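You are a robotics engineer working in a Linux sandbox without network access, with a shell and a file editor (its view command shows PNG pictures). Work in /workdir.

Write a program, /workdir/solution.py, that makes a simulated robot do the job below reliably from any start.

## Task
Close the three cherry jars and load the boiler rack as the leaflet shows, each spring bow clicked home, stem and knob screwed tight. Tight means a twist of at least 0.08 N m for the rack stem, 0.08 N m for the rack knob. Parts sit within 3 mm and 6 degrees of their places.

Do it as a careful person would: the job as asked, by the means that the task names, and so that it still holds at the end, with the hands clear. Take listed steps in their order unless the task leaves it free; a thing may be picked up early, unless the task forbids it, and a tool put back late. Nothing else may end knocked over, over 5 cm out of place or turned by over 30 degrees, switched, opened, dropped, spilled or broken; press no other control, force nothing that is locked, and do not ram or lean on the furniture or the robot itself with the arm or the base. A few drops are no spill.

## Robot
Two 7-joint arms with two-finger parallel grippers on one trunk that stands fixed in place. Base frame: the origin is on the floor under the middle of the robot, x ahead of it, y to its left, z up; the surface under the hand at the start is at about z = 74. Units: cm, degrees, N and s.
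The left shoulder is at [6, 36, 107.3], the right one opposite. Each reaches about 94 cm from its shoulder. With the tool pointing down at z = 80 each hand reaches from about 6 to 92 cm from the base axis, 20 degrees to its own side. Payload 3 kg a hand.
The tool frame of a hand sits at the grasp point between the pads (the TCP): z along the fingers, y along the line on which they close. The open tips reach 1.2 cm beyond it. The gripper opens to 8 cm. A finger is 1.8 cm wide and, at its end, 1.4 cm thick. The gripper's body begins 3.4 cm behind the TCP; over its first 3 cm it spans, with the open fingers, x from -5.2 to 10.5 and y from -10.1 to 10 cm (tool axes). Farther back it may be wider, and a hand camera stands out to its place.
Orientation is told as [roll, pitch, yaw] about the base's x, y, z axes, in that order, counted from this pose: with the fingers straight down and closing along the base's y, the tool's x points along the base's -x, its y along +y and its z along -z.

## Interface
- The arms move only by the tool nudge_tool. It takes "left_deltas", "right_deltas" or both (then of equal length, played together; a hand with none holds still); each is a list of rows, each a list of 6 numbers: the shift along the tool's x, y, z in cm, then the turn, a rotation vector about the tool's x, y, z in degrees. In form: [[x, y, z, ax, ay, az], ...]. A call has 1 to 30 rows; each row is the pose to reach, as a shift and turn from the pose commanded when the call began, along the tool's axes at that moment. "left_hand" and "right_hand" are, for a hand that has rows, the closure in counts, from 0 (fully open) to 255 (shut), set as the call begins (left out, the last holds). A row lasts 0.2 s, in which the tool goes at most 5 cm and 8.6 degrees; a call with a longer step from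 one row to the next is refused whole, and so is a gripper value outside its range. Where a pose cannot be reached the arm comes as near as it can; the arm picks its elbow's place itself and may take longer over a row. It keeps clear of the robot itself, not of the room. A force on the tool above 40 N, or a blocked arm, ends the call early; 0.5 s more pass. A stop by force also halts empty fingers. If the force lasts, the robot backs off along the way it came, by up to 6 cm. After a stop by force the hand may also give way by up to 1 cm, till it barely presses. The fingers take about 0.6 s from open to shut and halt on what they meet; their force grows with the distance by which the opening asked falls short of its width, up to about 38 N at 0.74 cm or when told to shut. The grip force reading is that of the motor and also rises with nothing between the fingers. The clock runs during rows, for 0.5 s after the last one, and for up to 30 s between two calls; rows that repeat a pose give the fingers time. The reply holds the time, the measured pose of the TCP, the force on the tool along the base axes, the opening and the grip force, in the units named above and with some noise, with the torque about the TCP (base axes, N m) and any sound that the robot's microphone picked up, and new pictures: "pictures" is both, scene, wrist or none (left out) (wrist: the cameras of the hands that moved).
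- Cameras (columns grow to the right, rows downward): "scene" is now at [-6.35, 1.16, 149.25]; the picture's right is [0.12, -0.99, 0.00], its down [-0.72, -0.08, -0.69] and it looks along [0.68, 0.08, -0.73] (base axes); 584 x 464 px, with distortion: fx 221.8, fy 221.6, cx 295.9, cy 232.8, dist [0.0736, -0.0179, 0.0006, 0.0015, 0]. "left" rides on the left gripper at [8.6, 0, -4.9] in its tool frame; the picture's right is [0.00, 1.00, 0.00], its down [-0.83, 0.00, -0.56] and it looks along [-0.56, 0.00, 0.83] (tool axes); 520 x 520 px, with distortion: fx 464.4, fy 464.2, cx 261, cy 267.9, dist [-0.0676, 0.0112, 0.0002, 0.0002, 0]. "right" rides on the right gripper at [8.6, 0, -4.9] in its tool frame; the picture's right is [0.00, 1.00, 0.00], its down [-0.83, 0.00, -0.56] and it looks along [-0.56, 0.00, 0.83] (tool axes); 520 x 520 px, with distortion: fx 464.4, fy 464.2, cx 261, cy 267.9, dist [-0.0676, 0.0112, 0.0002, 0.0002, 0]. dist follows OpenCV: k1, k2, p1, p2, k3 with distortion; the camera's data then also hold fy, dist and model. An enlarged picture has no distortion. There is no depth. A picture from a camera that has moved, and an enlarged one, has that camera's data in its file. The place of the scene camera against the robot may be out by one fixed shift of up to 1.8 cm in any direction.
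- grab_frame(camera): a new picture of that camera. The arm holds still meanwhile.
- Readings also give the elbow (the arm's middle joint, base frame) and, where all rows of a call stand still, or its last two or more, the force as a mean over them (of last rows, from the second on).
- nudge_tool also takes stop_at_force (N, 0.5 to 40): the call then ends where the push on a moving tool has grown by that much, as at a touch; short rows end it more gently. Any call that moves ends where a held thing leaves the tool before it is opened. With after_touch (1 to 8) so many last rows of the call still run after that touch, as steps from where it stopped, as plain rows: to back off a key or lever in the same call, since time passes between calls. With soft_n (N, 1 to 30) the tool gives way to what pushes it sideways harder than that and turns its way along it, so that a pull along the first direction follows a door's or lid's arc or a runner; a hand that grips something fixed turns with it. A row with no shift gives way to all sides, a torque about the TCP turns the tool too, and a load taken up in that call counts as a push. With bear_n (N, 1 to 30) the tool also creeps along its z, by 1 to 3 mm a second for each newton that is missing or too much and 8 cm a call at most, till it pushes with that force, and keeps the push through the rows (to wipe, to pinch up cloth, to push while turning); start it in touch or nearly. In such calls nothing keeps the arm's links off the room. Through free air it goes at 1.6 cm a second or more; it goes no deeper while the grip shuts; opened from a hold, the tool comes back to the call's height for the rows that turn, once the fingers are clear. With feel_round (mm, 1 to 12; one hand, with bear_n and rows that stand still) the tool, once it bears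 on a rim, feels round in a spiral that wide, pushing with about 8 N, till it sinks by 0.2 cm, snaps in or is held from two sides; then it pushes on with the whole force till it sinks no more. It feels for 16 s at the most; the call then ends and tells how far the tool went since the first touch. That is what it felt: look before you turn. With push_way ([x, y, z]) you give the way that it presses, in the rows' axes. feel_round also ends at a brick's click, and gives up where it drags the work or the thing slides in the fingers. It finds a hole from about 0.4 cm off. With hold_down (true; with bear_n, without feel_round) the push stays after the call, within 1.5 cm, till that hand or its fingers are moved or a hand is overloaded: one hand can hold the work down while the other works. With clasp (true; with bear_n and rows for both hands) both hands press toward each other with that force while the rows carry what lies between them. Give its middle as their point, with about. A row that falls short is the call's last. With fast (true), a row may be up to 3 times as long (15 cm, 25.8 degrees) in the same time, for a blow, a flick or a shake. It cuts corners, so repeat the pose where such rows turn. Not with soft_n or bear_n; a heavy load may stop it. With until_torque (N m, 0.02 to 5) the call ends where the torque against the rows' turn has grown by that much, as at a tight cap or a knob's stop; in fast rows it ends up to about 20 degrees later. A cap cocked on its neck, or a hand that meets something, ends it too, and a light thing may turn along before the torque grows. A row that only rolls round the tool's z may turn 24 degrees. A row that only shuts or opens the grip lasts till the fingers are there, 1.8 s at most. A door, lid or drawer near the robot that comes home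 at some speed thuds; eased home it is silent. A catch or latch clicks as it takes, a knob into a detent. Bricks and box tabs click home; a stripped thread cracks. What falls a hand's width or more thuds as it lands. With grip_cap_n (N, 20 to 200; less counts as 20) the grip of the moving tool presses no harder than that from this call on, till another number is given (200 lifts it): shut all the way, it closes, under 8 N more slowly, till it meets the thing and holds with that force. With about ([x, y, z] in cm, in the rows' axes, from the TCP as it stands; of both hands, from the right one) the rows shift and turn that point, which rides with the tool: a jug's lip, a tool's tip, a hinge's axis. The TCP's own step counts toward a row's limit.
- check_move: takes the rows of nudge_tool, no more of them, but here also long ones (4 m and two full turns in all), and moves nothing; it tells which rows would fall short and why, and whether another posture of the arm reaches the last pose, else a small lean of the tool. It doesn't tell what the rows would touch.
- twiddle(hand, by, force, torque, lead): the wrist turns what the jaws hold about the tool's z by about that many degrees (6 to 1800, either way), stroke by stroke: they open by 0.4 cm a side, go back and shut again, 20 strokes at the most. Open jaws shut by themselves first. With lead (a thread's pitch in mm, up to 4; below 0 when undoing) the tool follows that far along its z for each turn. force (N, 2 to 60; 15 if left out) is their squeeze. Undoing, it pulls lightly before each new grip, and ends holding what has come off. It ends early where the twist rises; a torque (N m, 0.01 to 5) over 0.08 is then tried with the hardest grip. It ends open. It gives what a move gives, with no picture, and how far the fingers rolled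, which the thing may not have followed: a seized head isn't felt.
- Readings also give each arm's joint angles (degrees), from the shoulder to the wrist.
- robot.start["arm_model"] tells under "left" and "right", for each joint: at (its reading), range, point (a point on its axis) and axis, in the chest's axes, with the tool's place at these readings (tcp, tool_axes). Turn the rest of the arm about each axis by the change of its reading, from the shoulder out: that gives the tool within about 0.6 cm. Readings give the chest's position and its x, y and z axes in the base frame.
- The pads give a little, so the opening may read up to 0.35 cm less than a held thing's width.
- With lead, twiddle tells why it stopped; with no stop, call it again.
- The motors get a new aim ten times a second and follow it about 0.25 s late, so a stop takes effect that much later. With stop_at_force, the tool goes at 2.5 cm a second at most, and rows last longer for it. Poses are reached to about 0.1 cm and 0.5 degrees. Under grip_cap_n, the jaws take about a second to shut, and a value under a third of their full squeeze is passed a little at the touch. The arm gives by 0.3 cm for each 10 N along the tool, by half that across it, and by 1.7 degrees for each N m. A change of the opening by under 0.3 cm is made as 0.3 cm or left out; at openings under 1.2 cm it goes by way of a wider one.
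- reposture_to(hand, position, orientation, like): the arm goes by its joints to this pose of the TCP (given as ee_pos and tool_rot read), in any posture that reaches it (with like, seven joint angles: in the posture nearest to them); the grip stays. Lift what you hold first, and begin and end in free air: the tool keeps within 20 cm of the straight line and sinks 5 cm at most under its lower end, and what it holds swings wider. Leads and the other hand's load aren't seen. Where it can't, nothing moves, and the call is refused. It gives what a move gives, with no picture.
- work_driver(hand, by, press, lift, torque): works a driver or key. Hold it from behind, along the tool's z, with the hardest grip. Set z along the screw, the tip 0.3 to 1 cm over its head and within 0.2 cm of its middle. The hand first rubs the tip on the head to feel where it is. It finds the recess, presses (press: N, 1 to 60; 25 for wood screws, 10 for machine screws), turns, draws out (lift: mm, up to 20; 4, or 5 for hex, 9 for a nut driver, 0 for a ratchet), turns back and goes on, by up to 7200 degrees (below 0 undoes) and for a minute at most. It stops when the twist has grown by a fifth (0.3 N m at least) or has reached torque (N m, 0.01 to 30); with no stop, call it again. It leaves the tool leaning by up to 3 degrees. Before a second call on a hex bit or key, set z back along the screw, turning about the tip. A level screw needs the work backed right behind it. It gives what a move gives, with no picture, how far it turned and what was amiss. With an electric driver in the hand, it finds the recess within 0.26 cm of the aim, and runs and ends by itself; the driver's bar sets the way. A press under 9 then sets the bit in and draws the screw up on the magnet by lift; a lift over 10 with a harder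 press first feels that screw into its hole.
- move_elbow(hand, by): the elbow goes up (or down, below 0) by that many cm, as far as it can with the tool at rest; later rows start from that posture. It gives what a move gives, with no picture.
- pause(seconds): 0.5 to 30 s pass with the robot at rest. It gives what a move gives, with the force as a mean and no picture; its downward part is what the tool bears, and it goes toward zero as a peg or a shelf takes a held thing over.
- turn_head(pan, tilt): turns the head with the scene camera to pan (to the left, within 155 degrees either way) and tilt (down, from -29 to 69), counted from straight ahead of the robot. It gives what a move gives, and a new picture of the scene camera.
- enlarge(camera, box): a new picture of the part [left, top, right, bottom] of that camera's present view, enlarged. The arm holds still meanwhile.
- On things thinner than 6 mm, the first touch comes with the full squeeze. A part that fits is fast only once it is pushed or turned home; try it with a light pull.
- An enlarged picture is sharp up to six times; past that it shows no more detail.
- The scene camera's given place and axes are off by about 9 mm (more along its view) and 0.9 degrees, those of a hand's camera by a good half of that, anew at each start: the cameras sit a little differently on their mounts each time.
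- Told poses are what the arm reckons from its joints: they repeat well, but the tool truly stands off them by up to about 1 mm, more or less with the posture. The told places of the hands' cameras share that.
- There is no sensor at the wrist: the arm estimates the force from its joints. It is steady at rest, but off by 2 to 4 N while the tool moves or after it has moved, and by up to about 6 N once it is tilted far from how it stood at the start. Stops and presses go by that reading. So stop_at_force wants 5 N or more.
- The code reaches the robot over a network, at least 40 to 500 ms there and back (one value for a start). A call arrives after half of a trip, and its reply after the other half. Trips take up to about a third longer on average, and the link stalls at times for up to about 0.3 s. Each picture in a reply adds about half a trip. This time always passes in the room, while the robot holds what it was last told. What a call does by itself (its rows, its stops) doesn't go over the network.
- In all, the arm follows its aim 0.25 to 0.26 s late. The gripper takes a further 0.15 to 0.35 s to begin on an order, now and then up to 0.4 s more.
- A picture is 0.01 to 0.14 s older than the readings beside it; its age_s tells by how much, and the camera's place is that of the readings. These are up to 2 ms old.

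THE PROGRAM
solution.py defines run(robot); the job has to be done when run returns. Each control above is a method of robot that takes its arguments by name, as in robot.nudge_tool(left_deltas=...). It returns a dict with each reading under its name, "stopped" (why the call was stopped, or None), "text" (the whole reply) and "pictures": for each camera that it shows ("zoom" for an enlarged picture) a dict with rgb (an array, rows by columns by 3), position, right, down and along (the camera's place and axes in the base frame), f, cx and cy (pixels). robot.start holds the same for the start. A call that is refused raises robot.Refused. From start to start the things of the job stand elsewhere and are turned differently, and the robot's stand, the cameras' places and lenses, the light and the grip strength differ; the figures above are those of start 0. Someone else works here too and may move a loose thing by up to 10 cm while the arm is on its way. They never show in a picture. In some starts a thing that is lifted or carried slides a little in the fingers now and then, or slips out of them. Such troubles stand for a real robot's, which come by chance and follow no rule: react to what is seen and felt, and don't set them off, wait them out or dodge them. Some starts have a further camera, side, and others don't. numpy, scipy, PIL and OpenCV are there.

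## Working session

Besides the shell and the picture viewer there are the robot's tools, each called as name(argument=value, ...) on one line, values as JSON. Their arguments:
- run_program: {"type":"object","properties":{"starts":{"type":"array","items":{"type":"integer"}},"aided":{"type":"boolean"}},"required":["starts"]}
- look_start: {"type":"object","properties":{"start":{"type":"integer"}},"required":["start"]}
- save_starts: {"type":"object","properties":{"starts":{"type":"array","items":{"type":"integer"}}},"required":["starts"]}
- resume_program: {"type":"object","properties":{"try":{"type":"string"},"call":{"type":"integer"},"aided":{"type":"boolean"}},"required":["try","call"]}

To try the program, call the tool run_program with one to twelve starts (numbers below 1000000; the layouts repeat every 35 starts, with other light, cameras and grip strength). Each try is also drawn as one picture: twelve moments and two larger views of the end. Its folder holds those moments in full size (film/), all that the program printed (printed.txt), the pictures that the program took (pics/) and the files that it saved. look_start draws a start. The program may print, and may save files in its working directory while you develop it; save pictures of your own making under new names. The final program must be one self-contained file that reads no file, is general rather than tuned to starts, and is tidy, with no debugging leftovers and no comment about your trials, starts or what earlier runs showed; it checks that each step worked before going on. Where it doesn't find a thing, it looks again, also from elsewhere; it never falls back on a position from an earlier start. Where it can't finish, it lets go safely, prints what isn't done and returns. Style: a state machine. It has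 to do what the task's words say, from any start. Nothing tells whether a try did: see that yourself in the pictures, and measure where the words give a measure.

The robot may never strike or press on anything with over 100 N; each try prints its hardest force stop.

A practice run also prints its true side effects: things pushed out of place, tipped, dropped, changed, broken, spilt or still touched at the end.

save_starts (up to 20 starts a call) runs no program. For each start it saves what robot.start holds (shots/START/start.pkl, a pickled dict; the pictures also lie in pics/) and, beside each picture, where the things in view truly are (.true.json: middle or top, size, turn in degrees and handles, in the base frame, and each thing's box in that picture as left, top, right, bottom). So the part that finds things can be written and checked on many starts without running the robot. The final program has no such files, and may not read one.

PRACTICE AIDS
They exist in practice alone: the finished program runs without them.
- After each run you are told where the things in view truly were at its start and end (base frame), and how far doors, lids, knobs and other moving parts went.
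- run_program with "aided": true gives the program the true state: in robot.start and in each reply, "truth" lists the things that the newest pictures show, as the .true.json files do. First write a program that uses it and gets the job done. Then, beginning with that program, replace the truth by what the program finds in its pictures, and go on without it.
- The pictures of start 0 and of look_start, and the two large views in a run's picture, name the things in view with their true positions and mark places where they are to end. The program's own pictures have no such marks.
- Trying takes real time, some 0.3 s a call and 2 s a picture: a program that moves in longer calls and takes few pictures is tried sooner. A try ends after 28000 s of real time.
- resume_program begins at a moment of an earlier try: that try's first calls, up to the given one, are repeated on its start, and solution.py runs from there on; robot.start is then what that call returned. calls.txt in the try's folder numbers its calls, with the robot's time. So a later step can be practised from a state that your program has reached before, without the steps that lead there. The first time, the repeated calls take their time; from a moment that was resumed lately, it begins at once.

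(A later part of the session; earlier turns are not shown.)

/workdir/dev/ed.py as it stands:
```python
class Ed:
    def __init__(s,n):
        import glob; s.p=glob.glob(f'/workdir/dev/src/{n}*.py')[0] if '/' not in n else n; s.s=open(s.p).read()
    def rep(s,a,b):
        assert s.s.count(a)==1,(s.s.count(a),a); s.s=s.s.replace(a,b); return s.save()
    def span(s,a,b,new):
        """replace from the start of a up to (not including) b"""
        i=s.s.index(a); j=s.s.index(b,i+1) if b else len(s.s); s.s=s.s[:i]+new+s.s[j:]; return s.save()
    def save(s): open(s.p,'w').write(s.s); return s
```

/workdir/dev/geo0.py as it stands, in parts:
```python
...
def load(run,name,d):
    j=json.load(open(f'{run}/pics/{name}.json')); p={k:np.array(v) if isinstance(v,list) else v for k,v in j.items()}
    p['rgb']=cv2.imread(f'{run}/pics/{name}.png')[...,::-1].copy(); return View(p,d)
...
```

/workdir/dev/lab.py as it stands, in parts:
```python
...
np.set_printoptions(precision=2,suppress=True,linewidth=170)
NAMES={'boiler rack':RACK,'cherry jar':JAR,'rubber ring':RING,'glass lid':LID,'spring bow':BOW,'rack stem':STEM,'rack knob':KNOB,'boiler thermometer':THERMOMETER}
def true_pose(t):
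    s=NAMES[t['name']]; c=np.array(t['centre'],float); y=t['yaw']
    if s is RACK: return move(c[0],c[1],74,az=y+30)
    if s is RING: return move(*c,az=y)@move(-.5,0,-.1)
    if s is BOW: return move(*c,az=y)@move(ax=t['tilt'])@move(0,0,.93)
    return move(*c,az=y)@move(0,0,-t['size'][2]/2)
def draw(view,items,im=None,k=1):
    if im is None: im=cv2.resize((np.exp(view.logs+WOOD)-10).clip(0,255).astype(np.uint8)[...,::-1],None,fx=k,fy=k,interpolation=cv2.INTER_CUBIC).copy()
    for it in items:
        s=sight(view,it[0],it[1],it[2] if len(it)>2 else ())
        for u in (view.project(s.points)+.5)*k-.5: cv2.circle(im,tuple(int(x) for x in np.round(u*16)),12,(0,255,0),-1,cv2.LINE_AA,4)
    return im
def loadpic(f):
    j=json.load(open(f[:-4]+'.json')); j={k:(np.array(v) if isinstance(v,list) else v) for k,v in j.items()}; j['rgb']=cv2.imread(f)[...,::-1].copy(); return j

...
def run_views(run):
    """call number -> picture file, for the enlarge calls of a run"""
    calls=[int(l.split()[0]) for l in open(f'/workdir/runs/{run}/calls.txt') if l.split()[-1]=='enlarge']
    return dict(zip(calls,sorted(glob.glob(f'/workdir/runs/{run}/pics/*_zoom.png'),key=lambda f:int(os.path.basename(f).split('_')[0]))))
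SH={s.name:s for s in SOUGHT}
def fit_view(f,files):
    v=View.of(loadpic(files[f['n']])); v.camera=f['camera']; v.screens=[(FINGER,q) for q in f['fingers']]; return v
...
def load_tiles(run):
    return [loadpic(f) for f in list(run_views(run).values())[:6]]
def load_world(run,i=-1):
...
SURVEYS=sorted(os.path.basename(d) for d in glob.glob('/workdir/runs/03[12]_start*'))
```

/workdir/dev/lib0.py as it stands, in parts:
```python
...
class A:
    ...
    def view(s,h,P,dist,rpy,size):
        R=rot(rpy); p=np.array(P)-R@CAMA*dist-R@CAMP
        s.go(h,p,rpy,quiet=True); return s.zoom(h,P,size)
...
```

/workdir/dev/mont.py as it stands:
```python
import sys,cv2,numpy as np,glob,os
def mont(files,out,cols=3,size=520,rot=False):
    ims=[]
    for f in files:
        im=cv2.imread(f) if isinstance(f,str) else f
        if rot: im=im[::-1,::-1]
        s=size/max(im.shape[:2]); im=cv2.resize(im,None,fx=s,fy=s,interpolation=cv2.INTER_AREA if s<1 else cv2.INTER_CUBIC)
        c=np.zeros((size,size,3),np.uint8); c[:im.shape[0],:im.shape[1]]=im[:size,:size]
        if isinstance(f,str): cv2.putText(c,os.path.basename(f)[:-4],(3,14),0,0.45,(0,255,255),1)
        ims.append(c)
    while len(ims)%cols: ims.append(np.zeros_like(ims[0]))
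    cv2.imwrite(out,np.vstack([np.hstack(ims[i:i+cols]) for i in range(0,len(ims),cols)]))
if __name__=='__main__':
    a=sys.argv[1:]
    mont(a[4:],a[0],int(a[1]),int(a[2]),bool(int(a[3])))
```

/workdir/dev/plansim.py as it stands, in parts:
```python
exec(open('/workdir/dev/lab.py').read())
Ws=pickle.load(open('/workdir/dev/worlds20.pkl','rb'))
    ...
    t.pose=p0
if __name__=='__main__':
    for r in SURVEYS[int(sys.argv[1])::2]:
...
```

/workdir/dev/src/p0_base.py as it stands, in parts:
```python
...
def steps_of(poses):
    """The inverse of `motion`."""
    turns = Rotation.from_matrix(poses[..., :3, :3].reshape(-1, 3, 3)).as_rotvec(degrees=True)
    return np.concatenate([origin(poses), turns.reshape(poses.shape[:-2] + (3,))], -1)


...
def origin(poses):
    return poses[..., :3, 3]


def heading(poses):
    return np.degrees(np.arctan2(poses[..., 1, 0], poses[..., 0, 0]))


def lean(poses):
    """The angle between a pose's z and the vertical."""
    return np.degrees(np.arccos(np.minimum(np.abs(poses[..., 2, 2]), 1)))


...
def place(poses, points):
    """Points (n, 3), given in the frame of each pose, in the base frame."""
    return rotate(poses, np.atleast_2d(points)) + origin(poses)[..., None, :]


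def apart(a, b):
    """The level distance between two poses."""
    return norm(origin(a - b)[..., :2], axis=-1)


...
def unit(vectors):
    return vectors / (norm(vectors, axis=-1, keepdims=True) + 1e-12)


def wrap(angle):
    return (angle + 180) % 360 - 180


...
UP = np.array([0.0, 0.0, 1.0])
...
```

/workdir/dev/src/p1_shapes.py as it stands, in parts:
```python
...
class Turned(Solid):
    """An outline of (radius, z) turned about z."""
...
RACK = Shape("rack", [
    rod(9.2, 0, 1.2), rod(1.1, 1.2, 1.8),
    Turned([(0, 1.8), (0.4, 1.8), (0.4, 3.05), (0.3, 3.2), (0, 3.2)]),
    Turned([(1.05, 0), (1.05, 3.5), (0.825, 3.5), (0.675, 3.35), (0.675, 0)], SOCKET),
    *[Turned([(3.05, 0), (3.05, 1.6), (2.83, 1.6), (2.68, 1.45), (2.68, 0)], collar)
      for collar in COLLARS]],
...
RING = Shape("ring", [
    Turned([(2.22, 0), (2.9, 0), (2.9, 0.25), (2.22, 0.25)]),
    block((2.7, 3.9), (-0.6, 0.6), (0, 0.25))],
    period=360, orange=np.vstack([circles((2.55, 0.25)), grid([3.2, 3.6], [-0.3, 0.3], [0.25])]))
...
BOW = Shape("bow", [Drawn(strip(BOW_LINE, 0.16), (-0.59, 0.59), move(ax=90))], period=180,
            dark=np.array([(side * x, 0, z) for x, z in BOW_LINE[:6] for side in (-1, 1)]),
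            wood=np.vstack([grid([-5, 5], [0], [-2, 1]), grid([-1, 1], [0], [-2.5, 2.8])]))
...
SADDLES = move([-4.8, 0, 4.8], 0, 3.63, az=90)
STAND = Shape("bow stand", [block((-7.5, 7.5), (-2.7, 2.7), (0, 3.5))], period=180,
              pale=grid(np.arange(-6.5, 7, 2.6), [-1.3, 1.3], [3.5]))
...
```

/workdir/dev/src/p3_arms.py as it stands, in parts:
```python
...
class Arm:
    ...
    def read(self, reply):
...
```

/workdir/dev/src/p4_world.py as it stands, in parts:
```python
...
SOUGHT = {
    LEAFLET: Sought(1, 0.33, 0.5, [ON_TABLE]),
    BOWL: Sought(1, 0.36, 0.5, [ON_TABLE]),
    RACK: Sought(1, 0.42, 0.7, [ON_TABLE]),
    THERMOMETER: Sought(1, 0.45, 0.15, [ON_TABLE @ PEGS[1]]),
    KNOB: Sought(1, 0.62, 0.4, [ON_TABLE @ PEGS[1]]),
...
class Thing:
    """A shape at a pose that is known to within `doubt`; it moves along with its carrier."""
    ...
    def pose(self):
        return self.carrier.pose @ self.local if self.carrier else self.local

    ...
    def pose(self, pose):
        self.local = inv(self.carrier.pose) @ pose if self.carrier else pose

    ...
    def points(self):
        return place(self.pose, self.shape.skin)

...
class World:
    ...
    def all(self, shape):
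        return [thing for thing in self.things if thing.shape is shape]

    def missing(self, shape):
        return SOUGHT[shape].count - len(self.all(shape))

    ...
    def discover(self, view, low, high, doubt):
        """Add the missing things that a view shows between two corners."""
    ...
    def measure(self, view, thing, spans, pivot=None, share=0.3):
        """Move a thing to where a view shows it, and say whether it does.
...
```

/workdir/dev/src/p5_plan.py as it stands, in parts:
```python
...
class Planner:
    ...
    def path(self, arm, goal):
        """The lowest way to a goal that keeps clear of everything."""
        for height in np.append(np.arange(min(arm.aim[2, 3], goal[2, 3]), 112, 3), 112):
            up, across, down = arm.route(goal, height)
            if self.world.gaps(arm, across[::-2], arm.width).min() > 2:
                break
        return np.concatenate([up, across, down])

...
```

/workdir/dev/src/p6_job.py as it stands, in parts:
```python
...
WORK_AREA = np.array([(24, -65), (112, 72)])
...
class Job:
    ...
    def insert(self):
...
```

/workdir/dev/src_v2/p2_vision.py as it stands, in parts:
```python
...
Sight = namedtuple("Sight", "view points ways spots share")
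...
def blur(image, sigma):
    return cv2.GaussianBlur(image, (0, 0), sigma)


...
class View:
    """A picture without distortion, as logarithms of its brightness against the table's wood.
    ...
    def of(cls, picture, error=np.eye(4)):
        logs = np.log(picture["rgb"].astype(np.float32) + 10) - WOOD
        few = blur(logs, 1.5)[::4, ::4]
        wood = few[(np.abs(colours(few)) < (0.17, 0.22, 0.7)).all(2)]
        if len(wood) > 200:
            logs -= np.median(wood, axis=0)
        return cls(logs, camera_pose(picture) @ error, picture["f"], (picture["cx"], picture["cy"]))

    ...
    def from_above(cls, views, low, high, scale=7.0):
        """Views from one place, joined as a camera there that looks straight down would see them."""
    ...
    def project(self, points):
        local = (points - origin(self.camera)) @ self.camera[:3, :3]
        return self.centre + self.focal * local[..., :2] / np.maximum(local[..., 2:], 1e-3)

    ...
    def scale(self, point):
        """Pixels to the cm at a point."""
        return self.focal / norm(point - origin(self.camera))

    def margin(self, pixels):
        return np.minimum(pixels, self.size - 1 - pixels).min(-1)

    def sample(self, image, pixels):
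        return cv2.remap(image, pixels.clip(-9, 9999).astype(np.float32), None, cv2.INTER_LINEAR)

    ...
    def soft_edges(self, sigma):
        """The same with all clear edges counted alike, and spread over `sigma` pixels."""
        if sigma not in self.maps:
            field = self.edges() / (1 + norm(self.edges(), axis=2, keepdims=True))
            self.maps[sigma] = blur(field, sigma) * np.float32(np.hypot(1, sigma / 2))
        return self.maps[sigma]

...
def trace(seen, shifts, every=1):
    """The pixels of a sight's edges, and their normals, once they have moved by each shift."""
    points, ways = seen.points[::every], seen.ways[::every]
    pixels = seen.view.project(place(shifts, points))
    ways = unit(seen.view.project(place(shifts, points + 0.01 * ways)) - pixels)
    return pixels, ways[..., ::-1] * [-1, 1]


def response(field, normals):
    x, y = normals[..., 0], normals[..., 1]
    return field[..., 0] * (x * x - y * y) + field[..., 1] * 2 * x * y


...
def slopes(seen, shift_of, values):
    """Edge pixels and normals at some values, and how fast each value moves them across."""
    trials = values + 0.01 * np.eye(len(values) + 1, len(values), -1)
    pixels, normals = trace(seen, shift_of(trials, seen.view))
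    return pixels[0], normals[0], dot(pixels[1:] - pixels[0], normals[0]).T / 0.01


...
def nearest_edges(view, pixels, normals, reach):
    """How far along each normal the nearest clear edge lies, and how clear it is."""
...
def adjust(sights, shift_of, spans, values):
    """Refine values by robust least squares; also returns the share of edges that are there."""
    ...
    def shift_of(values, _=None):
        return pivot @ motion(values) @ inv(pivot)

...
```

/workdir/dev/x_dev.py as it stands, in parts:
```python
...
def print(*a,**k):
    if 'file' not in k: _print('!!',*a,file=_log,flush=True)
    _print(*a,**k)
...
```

View /tmp/w.png

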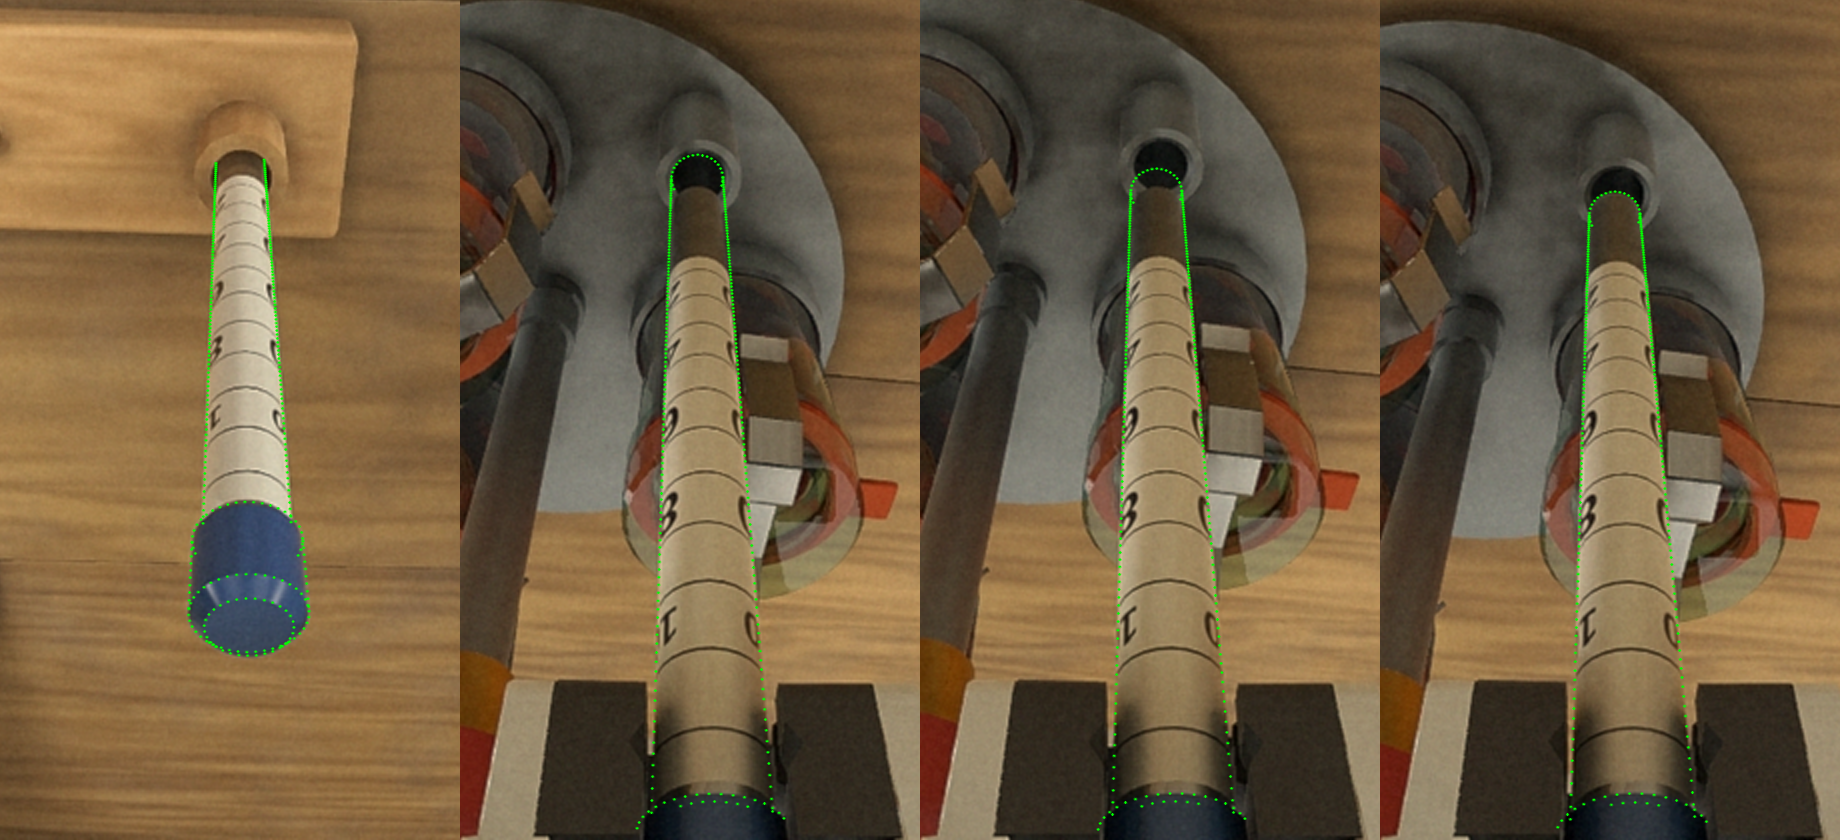

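```bash
cd /workdir; cat > /tmp/th2.py <<'E'
exec(open('/workdir/dev/lab.py').read())
for r in ('030_start6','029_start0'):
  F=pickle.load(open(f'/workdir/runs/{r}/fits.pkl','rb')); files=run_views(r)
  for f in F:
    if f.get('shape')=='thermometer' and f['state'] in('locate','check','carry'):
        v=fit_view(f,files); t=[t for t in f['truth'] if 'thermo' in t['name']][0]
        P=true_pose(t) if not f['held'] else f['pose']
        eye=place(inv(P),origin(v.camera))[0]; o=unit(eye*[1,1,0])*.61; z=np.arange(-1,16,.02)
        px=v.project(place(P,o+z[:,None]*UP)); g=v.sample(blur(v.logs,.7)[...,0].copy(),px[None])[0]; d=np.gradient(g)
        from scipy.signal import find_peaks
        k=find_peaks(d,height=.012)[0]; print(r,f['n'],f['state'],t['tilt'],[(round(z[i],2),round(float(d[i]),2)) for i in k if z[i]<5.5].__repr__().replace('np.float64',''))
E
python3 /tmp/th2.py
```

```text
030_start6 438 locate 0 [((2.9), 0.01), ((2.96), 0.01), ((3.04), 0.01), ((3.12), 0.01), ((3.2), 0.01), ((3.42), 0.02), ((3.46), 0.02), ((3.5), 0.02), ((3.62), 0.03), ((3.68), 0.03), ((3.78), 0.01), ((3.84), 0.01)]
030_start6 440 locate 0 [((2.94), 0.01), ((3.02), 0.01), ((3.58), 0.04), ((3.62), 0.04), ((3.7), 0.05), ((3.74), 0.05), ((4.28), 0.01), ((4.34), 0.01)]
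030_start6 448 carry 2 [((-0.94), 0.01), ((-0.88), 0.01), ((1.0), 0.02), ((1.04), 0.02), ((4.26), 0.07), ((4.34), 0.05), ((4.86), 0.03)]
030_start6 451 carry 1 [((-0.88), 0.02), ((0.72), 0.02), ((0.76), 0.02), ((1.12), 0.02), ((1.54), 0.04), ((1.64), 0.1), ((1.68), 0.09), ((4.68), 0.08), ((5.28), 0.03)]
030_start6 454 carry 3 [((-0.78), 0.01), ((-0.68), 0.01), ((-0.6), 0.01), ((1.06), 0.03), ((1.18), 0.09), ((4.46), 0.03), ((4.54), 0.08), ((4.58), 0.08), ((5.1), 0.02), ((5.16), 0.02)]
030_start6 457 carry 1 [((0.08), 0.01), ((0.86), 0.02), ((0.94), 0.08), ((1.1), 0.05), ((4.26), 0.08), ((4.34), 0.06), ((4.8), 0.02), ((4.88), 0.03)]
030_start6 464 carry 1 [((-0.94), 0.06), ((1.18), 0.02), ((4.36), 0.04), ((4.44), 0.07), ((4.98), 0.03)]
030_start6 467 carry 1 [((1.68), 0.04), ((1.8), 0.08), ((1.84), 0.08), ((1.94), 0.05), ((4.86), 0.09), ((5.38), 0.04)]
030_start6 470 carry 2 [((-0.12), 0.01), ((-0.02), 0.02), ((0.1), 0.05), ((0.18), 0.05), ((0.26), 0.03), ((3.8), 0.07), ((3.84), 0.07), ((4.4), 0.03), ((4.44), 0.03), ((5.44), 0.02)]
030_start6 473 carry 1 [((-0.26), 0.02), ((-0.14), 0.05), ((-0.1), 0.05), ((-0.02), 0.09), ((3.74), 0.07), ((4.36), 0.03), ((5.4), 0.02)]
030_start6 480 check 0 [((3.52), 0.03), ((3.62), 0.03), ((3.68), 0.05), ((3.74), 0.05), ((3.78), 0.04), ((3.92), 0.03), ((3.98), 0.03), ((4.14), 0.01), ((4.42), 0.01), ((4.48), 0.01)]
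029_start0 433 locate 0 [((3.62), 0.02), ((3.66), 0.03), ((3.76), 0.02), ((3.8), 0.03), ((3.86), 0.03), ((3.92), 0.02), ((5.0), 0.01), ((5.04), 0.01), ((5.1), 0.02)]
029_start0 435 locate 0 [((0.72), 0.02), ((0.8), 0.02), ((3.58), 0.02), ((3.68), 0.04), ((3.74), 0.05), ((3.84), 0.02), ((4.9), 0.02), ((4.96), 0.02), ((5.04), 0.02), ((5.32), 0.01)]
029_start0 442 carry 0 [((-0.54), 0.05), ((-0.48), 0.06), ((-0.42), 0.07), ((-0.34), 0.07), ((-0.26), 0.03), ((0.38), 0.01), ((0.46), 0.01), ((3.82), 0.07), ((3.9), 0.08), ((3.94), 0.08), ((4.76), 0.03), ((5.18), 0.02), ((5.24), 0.02), ((5.46), 0.03)]
029_start0 445 carry 0 [((0.04), 0.11), ((0.14), 0.07), ((0.18), 0.08), ((0.3), 0.01), ((3.66), 0.08), ((3.88), 0.01), ((4.62), 0.03), ((5.06), 0.02), ((5.12), 0.03), ((5.36), 0.03)]
029_start0 451 check 0 [((3.34), 0.01), ((3.5), 0.04), ((3.68), 0.08), ((3.76), 0.08), ((3.88), 0.06), ((4.08), 0.01)]
```

```bash
cd /workdir; cat > dev/replay.py <<'E'
"""python3 dev/replay.py out.pkl shapes runs... : redo the logged measure() calls"""
exec(open('/workdir/dev/lab.py').read())
def truth_err(shape,pose,truth):
    T=[t for t in truth or [] if NAMES.get(t['name']) is shape]
    if not T: return None
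    c=place(pose,{RACK:[0,0,2.35],RING:[.5,0,.1],BOW:[0,0,-.93]}.get(shape,(shape.low+shape.high)*[0,0,.5]))[0]
    t=min(T,key=lambda t:norm(c-t['centre'])); dy=heading(pose)-t['yaw']-(30 if shape is RACK else 0)
    if shape is BOW: dy=wrap(2*dy)/2
    return np.r_[c-t['centre'],wrap(dy) if shape.period else 0,lean(pose)-t['tilt']]
def replay(f,files):
    v=fit_view(f,files); W=World([Thing(SH[n],p,.1) for n,p in f['screens']]); t=Thing(SH[f['shape']],f['guess'],.1 if f['state'] not in('review','anchor') else 2); W.things.append(t)
    global fit
    got=[]; f0=fit
    def spy(*a,**k): got.append(f0(*a,**k)); return got[-1]
    fit=spy
    try: ok=W.measure(v,t,f['spans'],f['pivot'],share=.05)
    finally: fit=f0
    g=next((g for g in got if norm(g.pose-t.pose)<1e-6),got[0])
    return ok,g,v
if __name__=='__main__':
    out=[]
    for r in sys.argv[3:]:
        r=os.path.basename(r); F=pickle.load(open(f'/workdir/runs/{r}/fits.pkl','rb')); files=run_views(r)
        for f in F[:260]:
            if f.get('shape') in sys.argv[2].split(',') and f['ok']:
                ok,g,_=replay(f,files); out.append((r,f['n'],f['shape'],f['state'],f['held'],ok,g.support,truth_err(SH[f['shape']],g.pose,f['truth']),f['support'],truth_err(SH[f['shape']],f['pose'],f['truth'])))
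    pickle.dump(out,open(sys.argv[1],'wb'))
    for key in sorted({o[2:5] for o in out}):
        O=[o for o in out if o[2:5]==key and o[7] is not None]
        if not O: continue
        s=lambda i,j:'sup %.2f/%.2f xy %.2f/%.2f z %.2f yaw %.1f tilt %.1f'%(np.median([o[i] for o in O]),min(o[i] for o in O),np.median([norm(o[j][:2]) for o in O]),np.percentile([norm(o[j][:2]) for o in O],90),*np.percentile(np.abs([o[j][2:] for o in O]),90,axis=0))
        print(*key,len(O),'NEW',s(6,7),'| OLD',s(8,9))
E
cat > /tmp/e5.py <<'E'
import sys; sys.path.insert(0,'/workdir/dev')
from ed import Ed
Ed('p1').rep('''    Turned([(0, 0), (0.61, 0), (0.61, 15), (0.75, 15), (0.75, 16.2), (0.55, 16.4), (0, 16.4)])],''','''    Turned([(0, 0), (0.55, 0), (0.61, 0.06), (0.61, 3.7), (0.61, 15), (0.75, 15), (0.75, 16.2),
            (0.55, 16.4), (0, 16.4)])],'''.replace("(0.55, 0), (0.61, 0.06)","(0.61, 0)"))
e=Ed('p2')
e.rep('"view points ways spots share"','"view points ways weights spots share"')
e.rep('''    return Sight(view, points[seen], ways[seen], spots, seen.mean())
''','''    points, ways = points[seen], ways[seen]
    # Edges count for more the fewer there are that run the same way.
    runs = unit(view.project(points + 0.01 * ways) - view.project(points))
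    weights = ((runs @ runs.T) ** 16).sum(1) ** -0.5
    return Sight(view, points, ways, weights * len(weights) / weights.sum(), spots, seen.mean())
''')
e.rep('''        pixels, normals = trace(seen, shifts, 1 + len(seen.points) * len(cells) // 500000)
        scores = response(seen.view.sample(seen.view.soft_edges(sigma), pixels), normals).mean(1)
''','''        every = 1 + len(seen.points) * len(cells) // 500000
        pixels, normals = trace(seen, shifts, every)
        scores = np.average(response(seen.view.sample(seen.view.soft_edges(sigma), pixels), normals),
                            axis=1, weights=seen.weights[::every])
''')
e.span("def adjust(","def half_turn",'''def adjust(seen, shift_of, spans, values):
    """Refine values by robust least squares; also returns the share of edges that are there."""
    for reach in (3, 3, 2, 2, 1.5, 1.5, 1.5):
        pixels, normals, slope = slopes(seen, shift_of, values)
        gaps, clear = nearest_edges(seen.view, pixels, normals, reach)
        weights = seen.weights * clear / (1 + (2 * gaps / reach) ** 2) * min(1, 60 / len(gaps))
        prior = 4 / (spans + 1e-4) ** 2
        values = values + np.linalg.solve(slope.T * weights @ slope + np.diag(prior),
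                                          slope.T @ (weights * gaps) - prior * values)
    return values, np.mean(seen.weights * clear / (1 + (gaps / 1.5) ** 4))


''')
e.rep("adjust([seen], lambda trial, _: shift_of(trial) @ back","adjust(seen, lambda trial: shift_of(trial) @ back")
e.rep("def shift_of(values, _=None):","def shift_of(values):")
e.rep("shift_of(trials, seen.view)","shift_of(trials)").rep("shift_of(cells * spans, seen.view)","shift_of(cells * spans)")
E
python3 /tmp/e5.py; R="runs/029_start0 runs/030_start6 runs/030_start3 runs/030_start4"; (OMP_NUM_THREADS=1 python3 dev/replay.py /tmp/r0.pkl thermometer,stem,knob,bow,ring $R > /tmp/a0 2>&1 &  OMP_NUM_THREADS=1 python3 dev/replay.py /tmp/r1.pkl jar,lid,rack $R > /tmp/a1 2>&1; wait); cat /tmp/a0 /tmp/a1
```

```text
bow carry True 16 NEW sup 0.71/0.67 xy 0.08/0.12 z 0.05 yaw 0.6 tilt 0.7 | OLD sup 0.70/0.65 xy 0.07/0.12 z 0.05 yaw 0.6 tilt 0.6
bow check False 8 NEW sup 0.67/0.61 xy 0.08/0.15 z 0.08 yaw 0.4 tilt 0.6 | OLD sup 0.68/0.62 xy 0.08/0.15 z 0.08 yaw 0.4 tilt 0.6
bow hand_over True 16 NEW sup 0.68/0.58 xy 0.07/0.11 z 0.07 yaw 0.6 tilt 0.9 | OLD sup 0.69/0.59 xy 0.07/0.11 z 0.07 yaw 0.6 tilt 0.9
bow locate False 17 NEW sup 0.79/0.75 xy 0.05/0.12 z 0.01 yaw 0.5 tilt 0.0 | OLD sup 0.78/0.75 xy 0.05/0.12 z 0.02 yaw 0.6 tilt 0.0
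bow review False 13 NEW sup 0.70/0.40 xy 0.09/0.23 z 0.00 yaw 0.8 tilt 0.0 | OLD sup 0.69/0.38 xy 0.10/0.23 z 0.00 yaw 0.9 tilt 0.0
knob carry True 4 NEW sup 0.66/0.62 xy 0.04/0.07 z 0.04 yaw 0.0 tilt 0.8 | OLD sup 0.66/0.63 xy 0.04/0.07 z 0.04 yaw 0.0 tilt 0.8
knob check False 2 NEW sup 0.66/0.65 xy 0.04/0.06 z 0.04 yaw 0.0 tilt 0.1 | OLD sup 0.66/0.65 xy 0.04/0.06 z 0.04 yaw 0.0 tilt 0.1
knob locate False 4 NEW sup 0.74/0.71 xy 0.05/0.10 z 0.01 yaw 0.0 tilt 0.0 | OLD sup 0.74/0.71 xy 0.05/0.10 z 0.01 yaw 0.0 tilt 0.0
knob review False 4 NEW sup 0.79/0.76 xy 0.12/0.15 z 0.00 yaw 0.0 tilt 0.0 | OLD sup 0.79/0.76 xy 0.12/0.15 z 0.00 yaw 0.0 tilt 0.0
ring carry True 43 NEW sup 0.82/0.74 xy 0.09/0.13 z 0.10 yaw 0.8 tilt 0.4 | OLD sup 0.82/0.73 xy 0.09/0.13 z 0.10 yaw 0.9 tilt 0.4
ring check False 12 NEW sup 0.81/0.75 xy 0.09/0.14 z 0.05 yaw 0.5 tilt 0.3 | OLD sup 0.81/0.75 xy 0.09/0.14 z 0.05 yaw 0.5 tilt 0.3
ring locate False 24 NEW sup 0.84/0.73 xy 0.07/0.13 z 0.06 yaw 0.4 tilt 0.0 | OLD sup 0.83/0.71 xy 0.07/0.13 z 0.06 yaw 0.4 tilt 0.0
ring review False 12 NEW sup 0.80/0.78 xy 0.04/0.10 z 0.00 yaw 1.1 tilt 0.0 | OLD sup 0.79/0.78 xy 0.05/0.10 z 0.00 yaw 1.1 tilt 0.0
stem carry False 4 NEW sup 0.66/0.65 xy 0.08/0.09 z 0.00 yaw 0.0 tilt 0.0 | OLD sup 0.70/0.69 xy 0.08/0.09 z 0.00 yaw 0.0 tilt 0.0
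stem carry True 4 NEW sup 0.60/0.56 xy 0.05/0.07 z 0.05 yaw 0.0 tilt 0.6 | OLD sup 0.68/0.61 xy 0.05/0.07 z 0.05 yaw 0.0 tilt 0.5
stem check False 2 NEW sup 0.63/0.60 xy 0.03/0.04 z 0.01 yaw 0.0 tilt 0.1 | OLD sup 0.64/0.61 xy 0.03/0.04 z 0.01 yaw 0.0 tilt 0.1
stem locate False 4 NEW sup 0.75/0.70 xy 0.05/0.06 z 0.02 yaw 0.0 tilt 0.1 | OLD sup 0.76/0.71 xy 0.05/0.06 z 0.03 yaw 0.0 tilt 0.1
stem review False 4 NEW sup 0.70/0.67 xy 0.10/0.12 z 0.00 yaw 0.0 tilt 0.0 | OLD sup 0.70/0.66 xy 0.10/0.12 z 0.00 yaw 0.0 tilt 0.0
thermometer carry True 10 NEW sup 0.72/0.70 xy 0.07/0.12 z 0.21 yaw 0.0 tilt 0.8 | OLD sup 0.68/0.64 xy 0.21/0.37 z 0.19 yaw 0.0 tilt 1.6
thermometer check False 2 NEW sup 0.80/0.79 xy 0.02/0.03 z 0.02 yaw 0.0 tilt 0.2 | OLD sup 0.83/0.80 xy 0.03/0.03 z 0.02 yaw 0.0 tilt 0.2
thermometer locate False 4 NEW sup 0.83/0.81 xy 0.08/0.19 z 0.02 yaw 0.0 tilt 0.9 | OLD sup 0.84/0.77 xy 0.17/0.25 z 0.03 yaw 0.0 tilt 1.4
thermometer review False 4 NEW sup 0.73/0.66 xy 0.14/0.18 z 0.00 yaw 0.0 tilt 0.0 | OLD sup 0.66/0.51 xy 0.37/1.16 z 0.00 yaw 0.0 tilt 0.0
jar carry False 86 NEW sup 0.57/0.42 xy 0.08/0.15 z 0.00 yaw 0.0 tilt 0.0 | OLD sup 0.57/0.44 xy 0.09/0.15 z 0.00 yaw 0.0 tilt 0.0
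jar carry True 24 NEW sup 0.54/0.51 xy 0.07/0.11 z 0.07 yaw 0.0 tilt 0.7 | OLD sup 0.56/0.51 xy 0.07/0.12 z 0.07 yaw 0.0 tilt 0.7
jar check False 12 NEW sup 0.55/0.50 xy 0.05/0.14 z 0.02 yaw 0.0 tilt 0.4 | OLD sup 0.55/0.51 xy 0.06/0.14 z 0.02 yaw 0.0 tilt 0.5
jar locate False 25 NEW sup 0.59/0.49 xy 0.06/0.12 z 0.02 yaw 0.0 tilt 0.0 | OLD sup 0.59/0.50 xy 0.06/0.12 z 0.02 yaw 0.0 tilt 0.0
jar review False 13 NEW sup 0.62/0.55 xy 0.07/0.17 z 0.00 yaw 0.0 tilt 0.0 | OLD sup 0.63/0.56 xy 0.07/0.17 z 0.00 yaw 0.0 tilt 0.0
lid carry True 25 NEW sup 0.67/0.56 xy 0.08/0.11 z 0.05 yaw 0.0 tilt 0.4 | OLD sup 0.68/0.56 xy 0.08/0.11 z 0.05 yaw 0.0 tilt 0.4
lid check False 12 NEW sup 0.66/0.58 xy 0.08/0.10 z 0.07 yaw 0.0 tilt 0.7 | OLD sup 0.67/0.59 xy 0.07/0.10 z 0.07 yaw 0.0 tilt 0.6
lid locate False 24 NEW sup 0.63/0.53 xy 0.06/0.10 z 0.05 yaw 0.0 tilt 0.0 | OLD sup 0.63/0.52 xy 0.06/0.10 z 0.05 yaw 0.0 tilt 0.0
lid review False 12 NEW sup 0.68/0.59 xy 0.10/0.22 z 0.00 yaw 0.0 tilt 0.0 | OLD sup 0.67/0.60 xy 0.11/0.22 z 0.00 yaw 0.0 tilt 0.0
rack anchor False 4 NEW sup 0.68/0.65 xy 0.29/0.42 z 1.02 yaw 0.7 tilt 0.0 | OLD sup 0.68/0.65 xy 0.29/0.42 z 1.02 yaw 0.7 tilt 0.0
rack carry False 128 NEW sup 0.69/0.53 xy 0.06/0.16 z 0.05 yaw 0.4 tilt 0.0 | OLD sup 0.69/0.53 xy 0.06/0.16 z 0.05 yaw 0.4 tilt 0.0
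rack check False 49 NEW sup 0.67/0.57 xy 0.06/0.15 z 0.05 yaw 0.4 tilt 0.0 | OLD sup 0.68/0.57 xy 0.06/0.15 z 0.05 yaw 0.4 tilt 0.0
```

```bash
cd /workdir; cat > dev/survtest.py <<'E'
exec(open('/workdir/dev/lab.py').read())
Ws=pickle.load(open('/workdir/dev/worlds20.pkl','rb'))
for r in SURVEYS[int(sys.argv[1])::2]:
    T=View.from_above([View.of(p) for p in load_tiles(r)],WORK_AREA[0]-[4,10],WORK_AREA[1]+[38,13]); W=World(); t0=time.time()
    W.discover(T,*WORK_AREA,doubt=5)
    ref=[(SH[n],p) for n,p,d in Ws[r]]
    bad=[(t.shape.name,origin(t.pose).round()) for t in W.things if min([apart(t.pose,p) for s,p in ref if s is t.shape]+[99])>4.5]
    print(r[-2:],'missing',[s.name for s in SOUGHT if W.missing(s)],'odd',bad,'%.0fs'%(time.time()-t0),flush=True)
E
(OMP_NUM_THREADS=1 python3 dev/survtest.py 0 > /tmp/a0 2>&1 &  OMP_NUM_THREADS=1 python3 dev/survtest.py 1 > /tmp/a1 2>&1; wait); sort /tmp/a0 /tmp/a1
cat > /tmp/v47.py <<'E'
exec(open('/workdir/dev/lab.py').read())
r='032_start47'; files=run_views(r); F=pickle.load(open(f'/workdir/runs/{r}/fits.pkl','rb'))
T=View.from_above([View.of(p) for p in load_tiles(r)],(60,-45),(100,-5),scale=13)
ims=[draw(T,[])]
ns=[f['n'] for f in F if f.get('shape')=='bow stand']
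W,arms=load_world(r); st=W.all(STAND)[0].pose; L=[]
for n,f in files.items():
    p=loadpic(f); v=View.of(p); u=v.project(origin(st)[None])[0]
    if p['rgb'].shape[0]==p['rgb'].shape[1] and v.margin(u)>100: L.append((-v.scale(origin(st)),n,f))
for _,n,f in sorted(L)[:2]: ims.append(cv2.imread(f)); print(n,f)
cv2.imwrite('/tmp/w.png',np.hstack([cv2.resize(i,(520,520)) for i in ims]))
print([t for t in json.load(open('/workdir/shots/12/pics/000_scene.true.json')) if 'bow' in t['name'] or 'jar' in t['name']])
E
python3 /tmp/v47.py
```

```text
35 missing [] odd [] 25s
36 missing ['bow'] odd [] 25s
37 missing [] odd [('rack', array([54.,  7., 74.]))] 21s
38 missing [] odd [] 21s
39 missing ['bow'] odd [('rack', array([64., -5., 74.]))] 21s
40 missing ['bow'] odd [] 22s
41 missing [] odd [] 24s
42 missing [] odd [] 26s
43 missing [] odd [] 25s
44 missing [] odd [] 26s
45 missing [] odd [] 23s
46 missing [] odd [] 25s
47 missing ['jar', 'bow'] odd [] 24s
48 missing [] odd [] 23s
49 missing [] odd [] 22s
50 missing [] odd [] 25s
51 missing [] odd [] 24s
52 missing ['bow'] odd [] 26s
53 missing [] odd [] 24s
54 missing ['bow'] odd [('thermometer', array([59., 38., 76.])), ('knob', array([60., 32., 76.])), ('holder', array([60., 31., 74.])), ('stem', array([60., 25., 76.])), ('jar', array([45., 27., 74.])), ('jar', array([51., 39., 74.])), ('jar', array([69., 25., 74.])), ('lid', array([ 51., -12.,  76.])), ('lid', array([ 53., -20.,  76.])), ('bow stand', array([ 64., -15.,  74.])), ('bow', array([ 65., -32.,  75.])), ('bow', array([60.,  7., 75.]))] 27s
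108 /workdir/runs/032_start47/pics/137_zoom.png
70 /workdir/runs/032_start47/pics/092_zoom.pngTraceback (most recent call last):
  File "/tmp/v47.py", line 12, in <module>
    print([t for t in json.load(open('/workdir/shots/12/pics/000_scene.true.json')) if 'bow' in t['name'] or 'jar' in t['name']])
                                                                                                ~^^^^^^^^
TypeError: string indices must be integers, not 'str'
```

View /tmp/w.png

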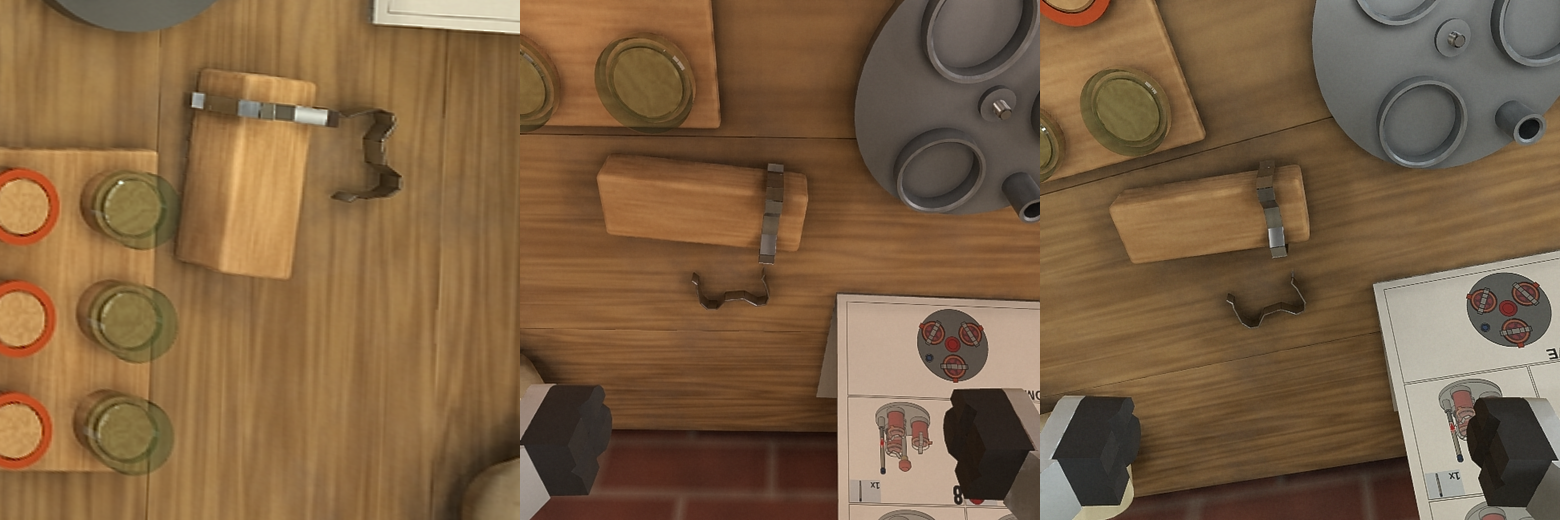

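```bash
cd /workdir; cat > /tmp/v47.py <<'E'
exec(open('/workdir/dev/lab.py').read())
T=json.load(open('/workdir/shots/12/pics/000_scene.true.json'))['things']
for t in T:
    if 'bow' in t['name'] or 'jar' in t['name']: print({k:v for k,v in t.items() if k!='box'})
r='032_start47'; files=run_views(r); W,arms=load_world(r); st=W.all(STAND)[0].pose; print(origin(st),heading(st))
b=[t for t in T if t['name']=='spring bow' and t['tilt']<45][0]; P=true_pose(b); print(steps_of(inv(st)@P))
ims=[]
for n in (108,70):
    v=View.of(loadpic(files[n])); 
    s=fit(v,STAND,st,[1.5,1.5,0,0,0,8]); print('stand',s.support,steps_of(inv(st)@s.pose))
    for h in s.pose@SADDLES:
        g=fit(v,BOW,h,[1.2,1.2,0,0,0,12],[(STAND,s.pose)]); print(round(g.support,2),round(g.share,2),steps_of(inv(s.pose)@g.pose))
    ims.append(draw(v,[(STAND,s.pose),(BOW,g.pose,[(STAND,s.pose)]),(BOW,P,[(STAND,st)])][:2],k=3)[250:900,150:1000])
cv2.imwrite('/tmp/w.png',np.hstack(ims))
E
python3 /tmp/v47.py
```

```text
{'name': 'cherry jar', 'centre': [46.0, 7.6, 78.1], 'size': [5.8, 5.8, 8.2], 'yaw': 128.0, 'tilt': 0, 'foot_top_z': [74.0, 82.2]}
{'name': 'cherry jar', 'centre': [82.4, 24.4, 78.1], 'size': [5.8, 5.8, 8.2], 'yaw': 1.0, 'tilt': 0, 'foot_top_z': [74.0, 82.2]}
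{'name': 'cherry jar', 'centre': [57.0, 22.5, 78.1], 'size': [5.8, 5.8, 8.2], 'yaw': -18.0, 'tilt': 0, 'foot_top_z': [74.0, 82.2]}
{'name': 'spring bow', 'centre': [78.2, -14.8, 76.7], 'size': [6.9, 1.2, 4.2], 'yaw': -6.0, 'tilt': 0, 'foot_top_z': [74.6, 78.8]}
{'name': 'spring bow', 'centre': [36.7, -24.0, 74.6], 'size': [6.9, 1.2, 4.2], 'yaw': -114.0, 'tilt': 90, 'foot_top_z': [74.0, 75.2]}
{'name': 'spring bow', 'centre': [88.3, -18.5, 74.6], 'size': [6.9, 1.2, 4.2], 'yaw': 98.0, 'tilt': 90, 'foot_top_z': [74.0, 75.2]}
[ 76.78 -19.55  74.  ] 82.51973821725062
[  4.89  -0.79   3.63  -0.    -0.   -88.52]
stand 0.44304045372329026 [-0.19 -0.42 -0.    0.    0.    1.56]
0.15 0.82 [-6.06  0.03  3.63 -0.   -0.   84.65]
0.07 0.83 [-0.17 -0.2   3.63  0.    0.   98.15]
0.7 0.86 [ 5.11 -0.28  3.63 -0.   -0.   89.42]
stand 0.38150418677067305 [-0.01 -0.48 -0.    0.    0.   -0.19]
0.25 0.8 [-5.95  0.96  3.63 -0.    0.   96.53]
0.14 0.82 [-0.53  0.11  3.63 -0.    0.   88.  ]
0.61 0.84 [ 5.04 -0.02  3.63  0.   -0.   91.08]
```

```bash
cd /workdir; cat > /tmp/st.py <<'E'
__name__='x'
exec(open('/workdir/dev/replay.py').read())
ims=[]
for r in SURVEYS:
    F=pickle.load(open(f'/workdir/runs/{r}/fits.pkl','rb')); files=run_views(r); o=[]
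    for f in F:
        if f.get('shape') in('bow stand','tray','holder','bowl'):
            ok,g,v=replay(f,files); o.append(f"{f['shape']} {g.support:.2f}({g.share:.1f}){'' if ok else ' FAIL'}")
            if f['shape']=='bow stand' and len(ims)<8:
                u=v.project(origin(g.pose)[None]+[0,0,2])[0]*2; im=cv2.getRectSubPix(draw(v,[(STAND,g.pose)],k=2),(480,480),tuple(u.tolist())); ims.append(im)
    print(r[-2:],*o,sep=' | ')
cv2.imwrite('/tmp/w.png',np.vstack([np.hstack(ims[:4]),np.hstack(ims[4:])]))
E
python3 /tmp/st.py
```

```text
35 | bow stand 0.55(0.5) | tray 0.69(0.8) | holder 0.69(0.8)
36 | tray 0.72(0.8) | bow stand 0.52(1.0) | holder 0.74(0.8)
37 | bow stand 0.57(0.7) | tray 0.68(0.8) | holder 0.57(0.4)
38 | bow stand 0.51(0.6) | tray 0.73(0.7) | holder 0.57(0.8)
39 | bowl 0.68(1.0) | tray 0.74(0.8) | bow stand 0.52(1.0) | holder 0.80(0.6)
40 | tray 0.71(0.8) | bow stand 0.86(0.7) | holder 0.60(0.8)
41 | bowl 0.60(1.0) | tray 0.70(0.5) | bow stand 0.56(0.9) | holder 0.68(0.8)
42 | bowl 0.51(1.0) | tray 0.65(0.8) | bow stand 0.68(0.8) | holder 0.69(0.8)
43 | bow stand 0.66(0.6) | tray 0.72(0.8) | holder 0.69(0.8)
44 | bowl 0.53(1.0) | tray 0.67(0.8) | bow stand 0.67(0.8) | holder 0.61(0.8)
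45 | bowl 0.80(1.0) | tray 0.73(0.7) | bow stand 0.62(0.6) | holder 0.79(0.4)
46 | tray 0.75(0.7) | bow stand 0.53(0.7) | holder 0.76(0.7)
47
48 | tray 0.73(0.8) | bow stand 0.49(1.0) | holder 0.69(0.4)
49 | tray 0.72(0.7) | bow stand 0.52(1.0) | holder 0.69(0.7)
50 | bow stand 0.80(0.5) | tray 0.73(0.5) | holder 0.70(0.5)
51 | tray 0.74(0.8) | bow stand 0.57(1.0) | holder 0.73(0.8)
52 | tray 0.73(0.8) | bow stand 0.60(1.0) | holder 0.72(0.8)
53 | bowl 0.55(1.0) | tray 0.72(0.8) | bow stand 0.65(0.6) | holder 0.59(0.5)
54 | bowl 0.77(1.0) | bow stand 0.63(0.7) | tray 0.70(0.7) | holder 0.70(0.8)
```

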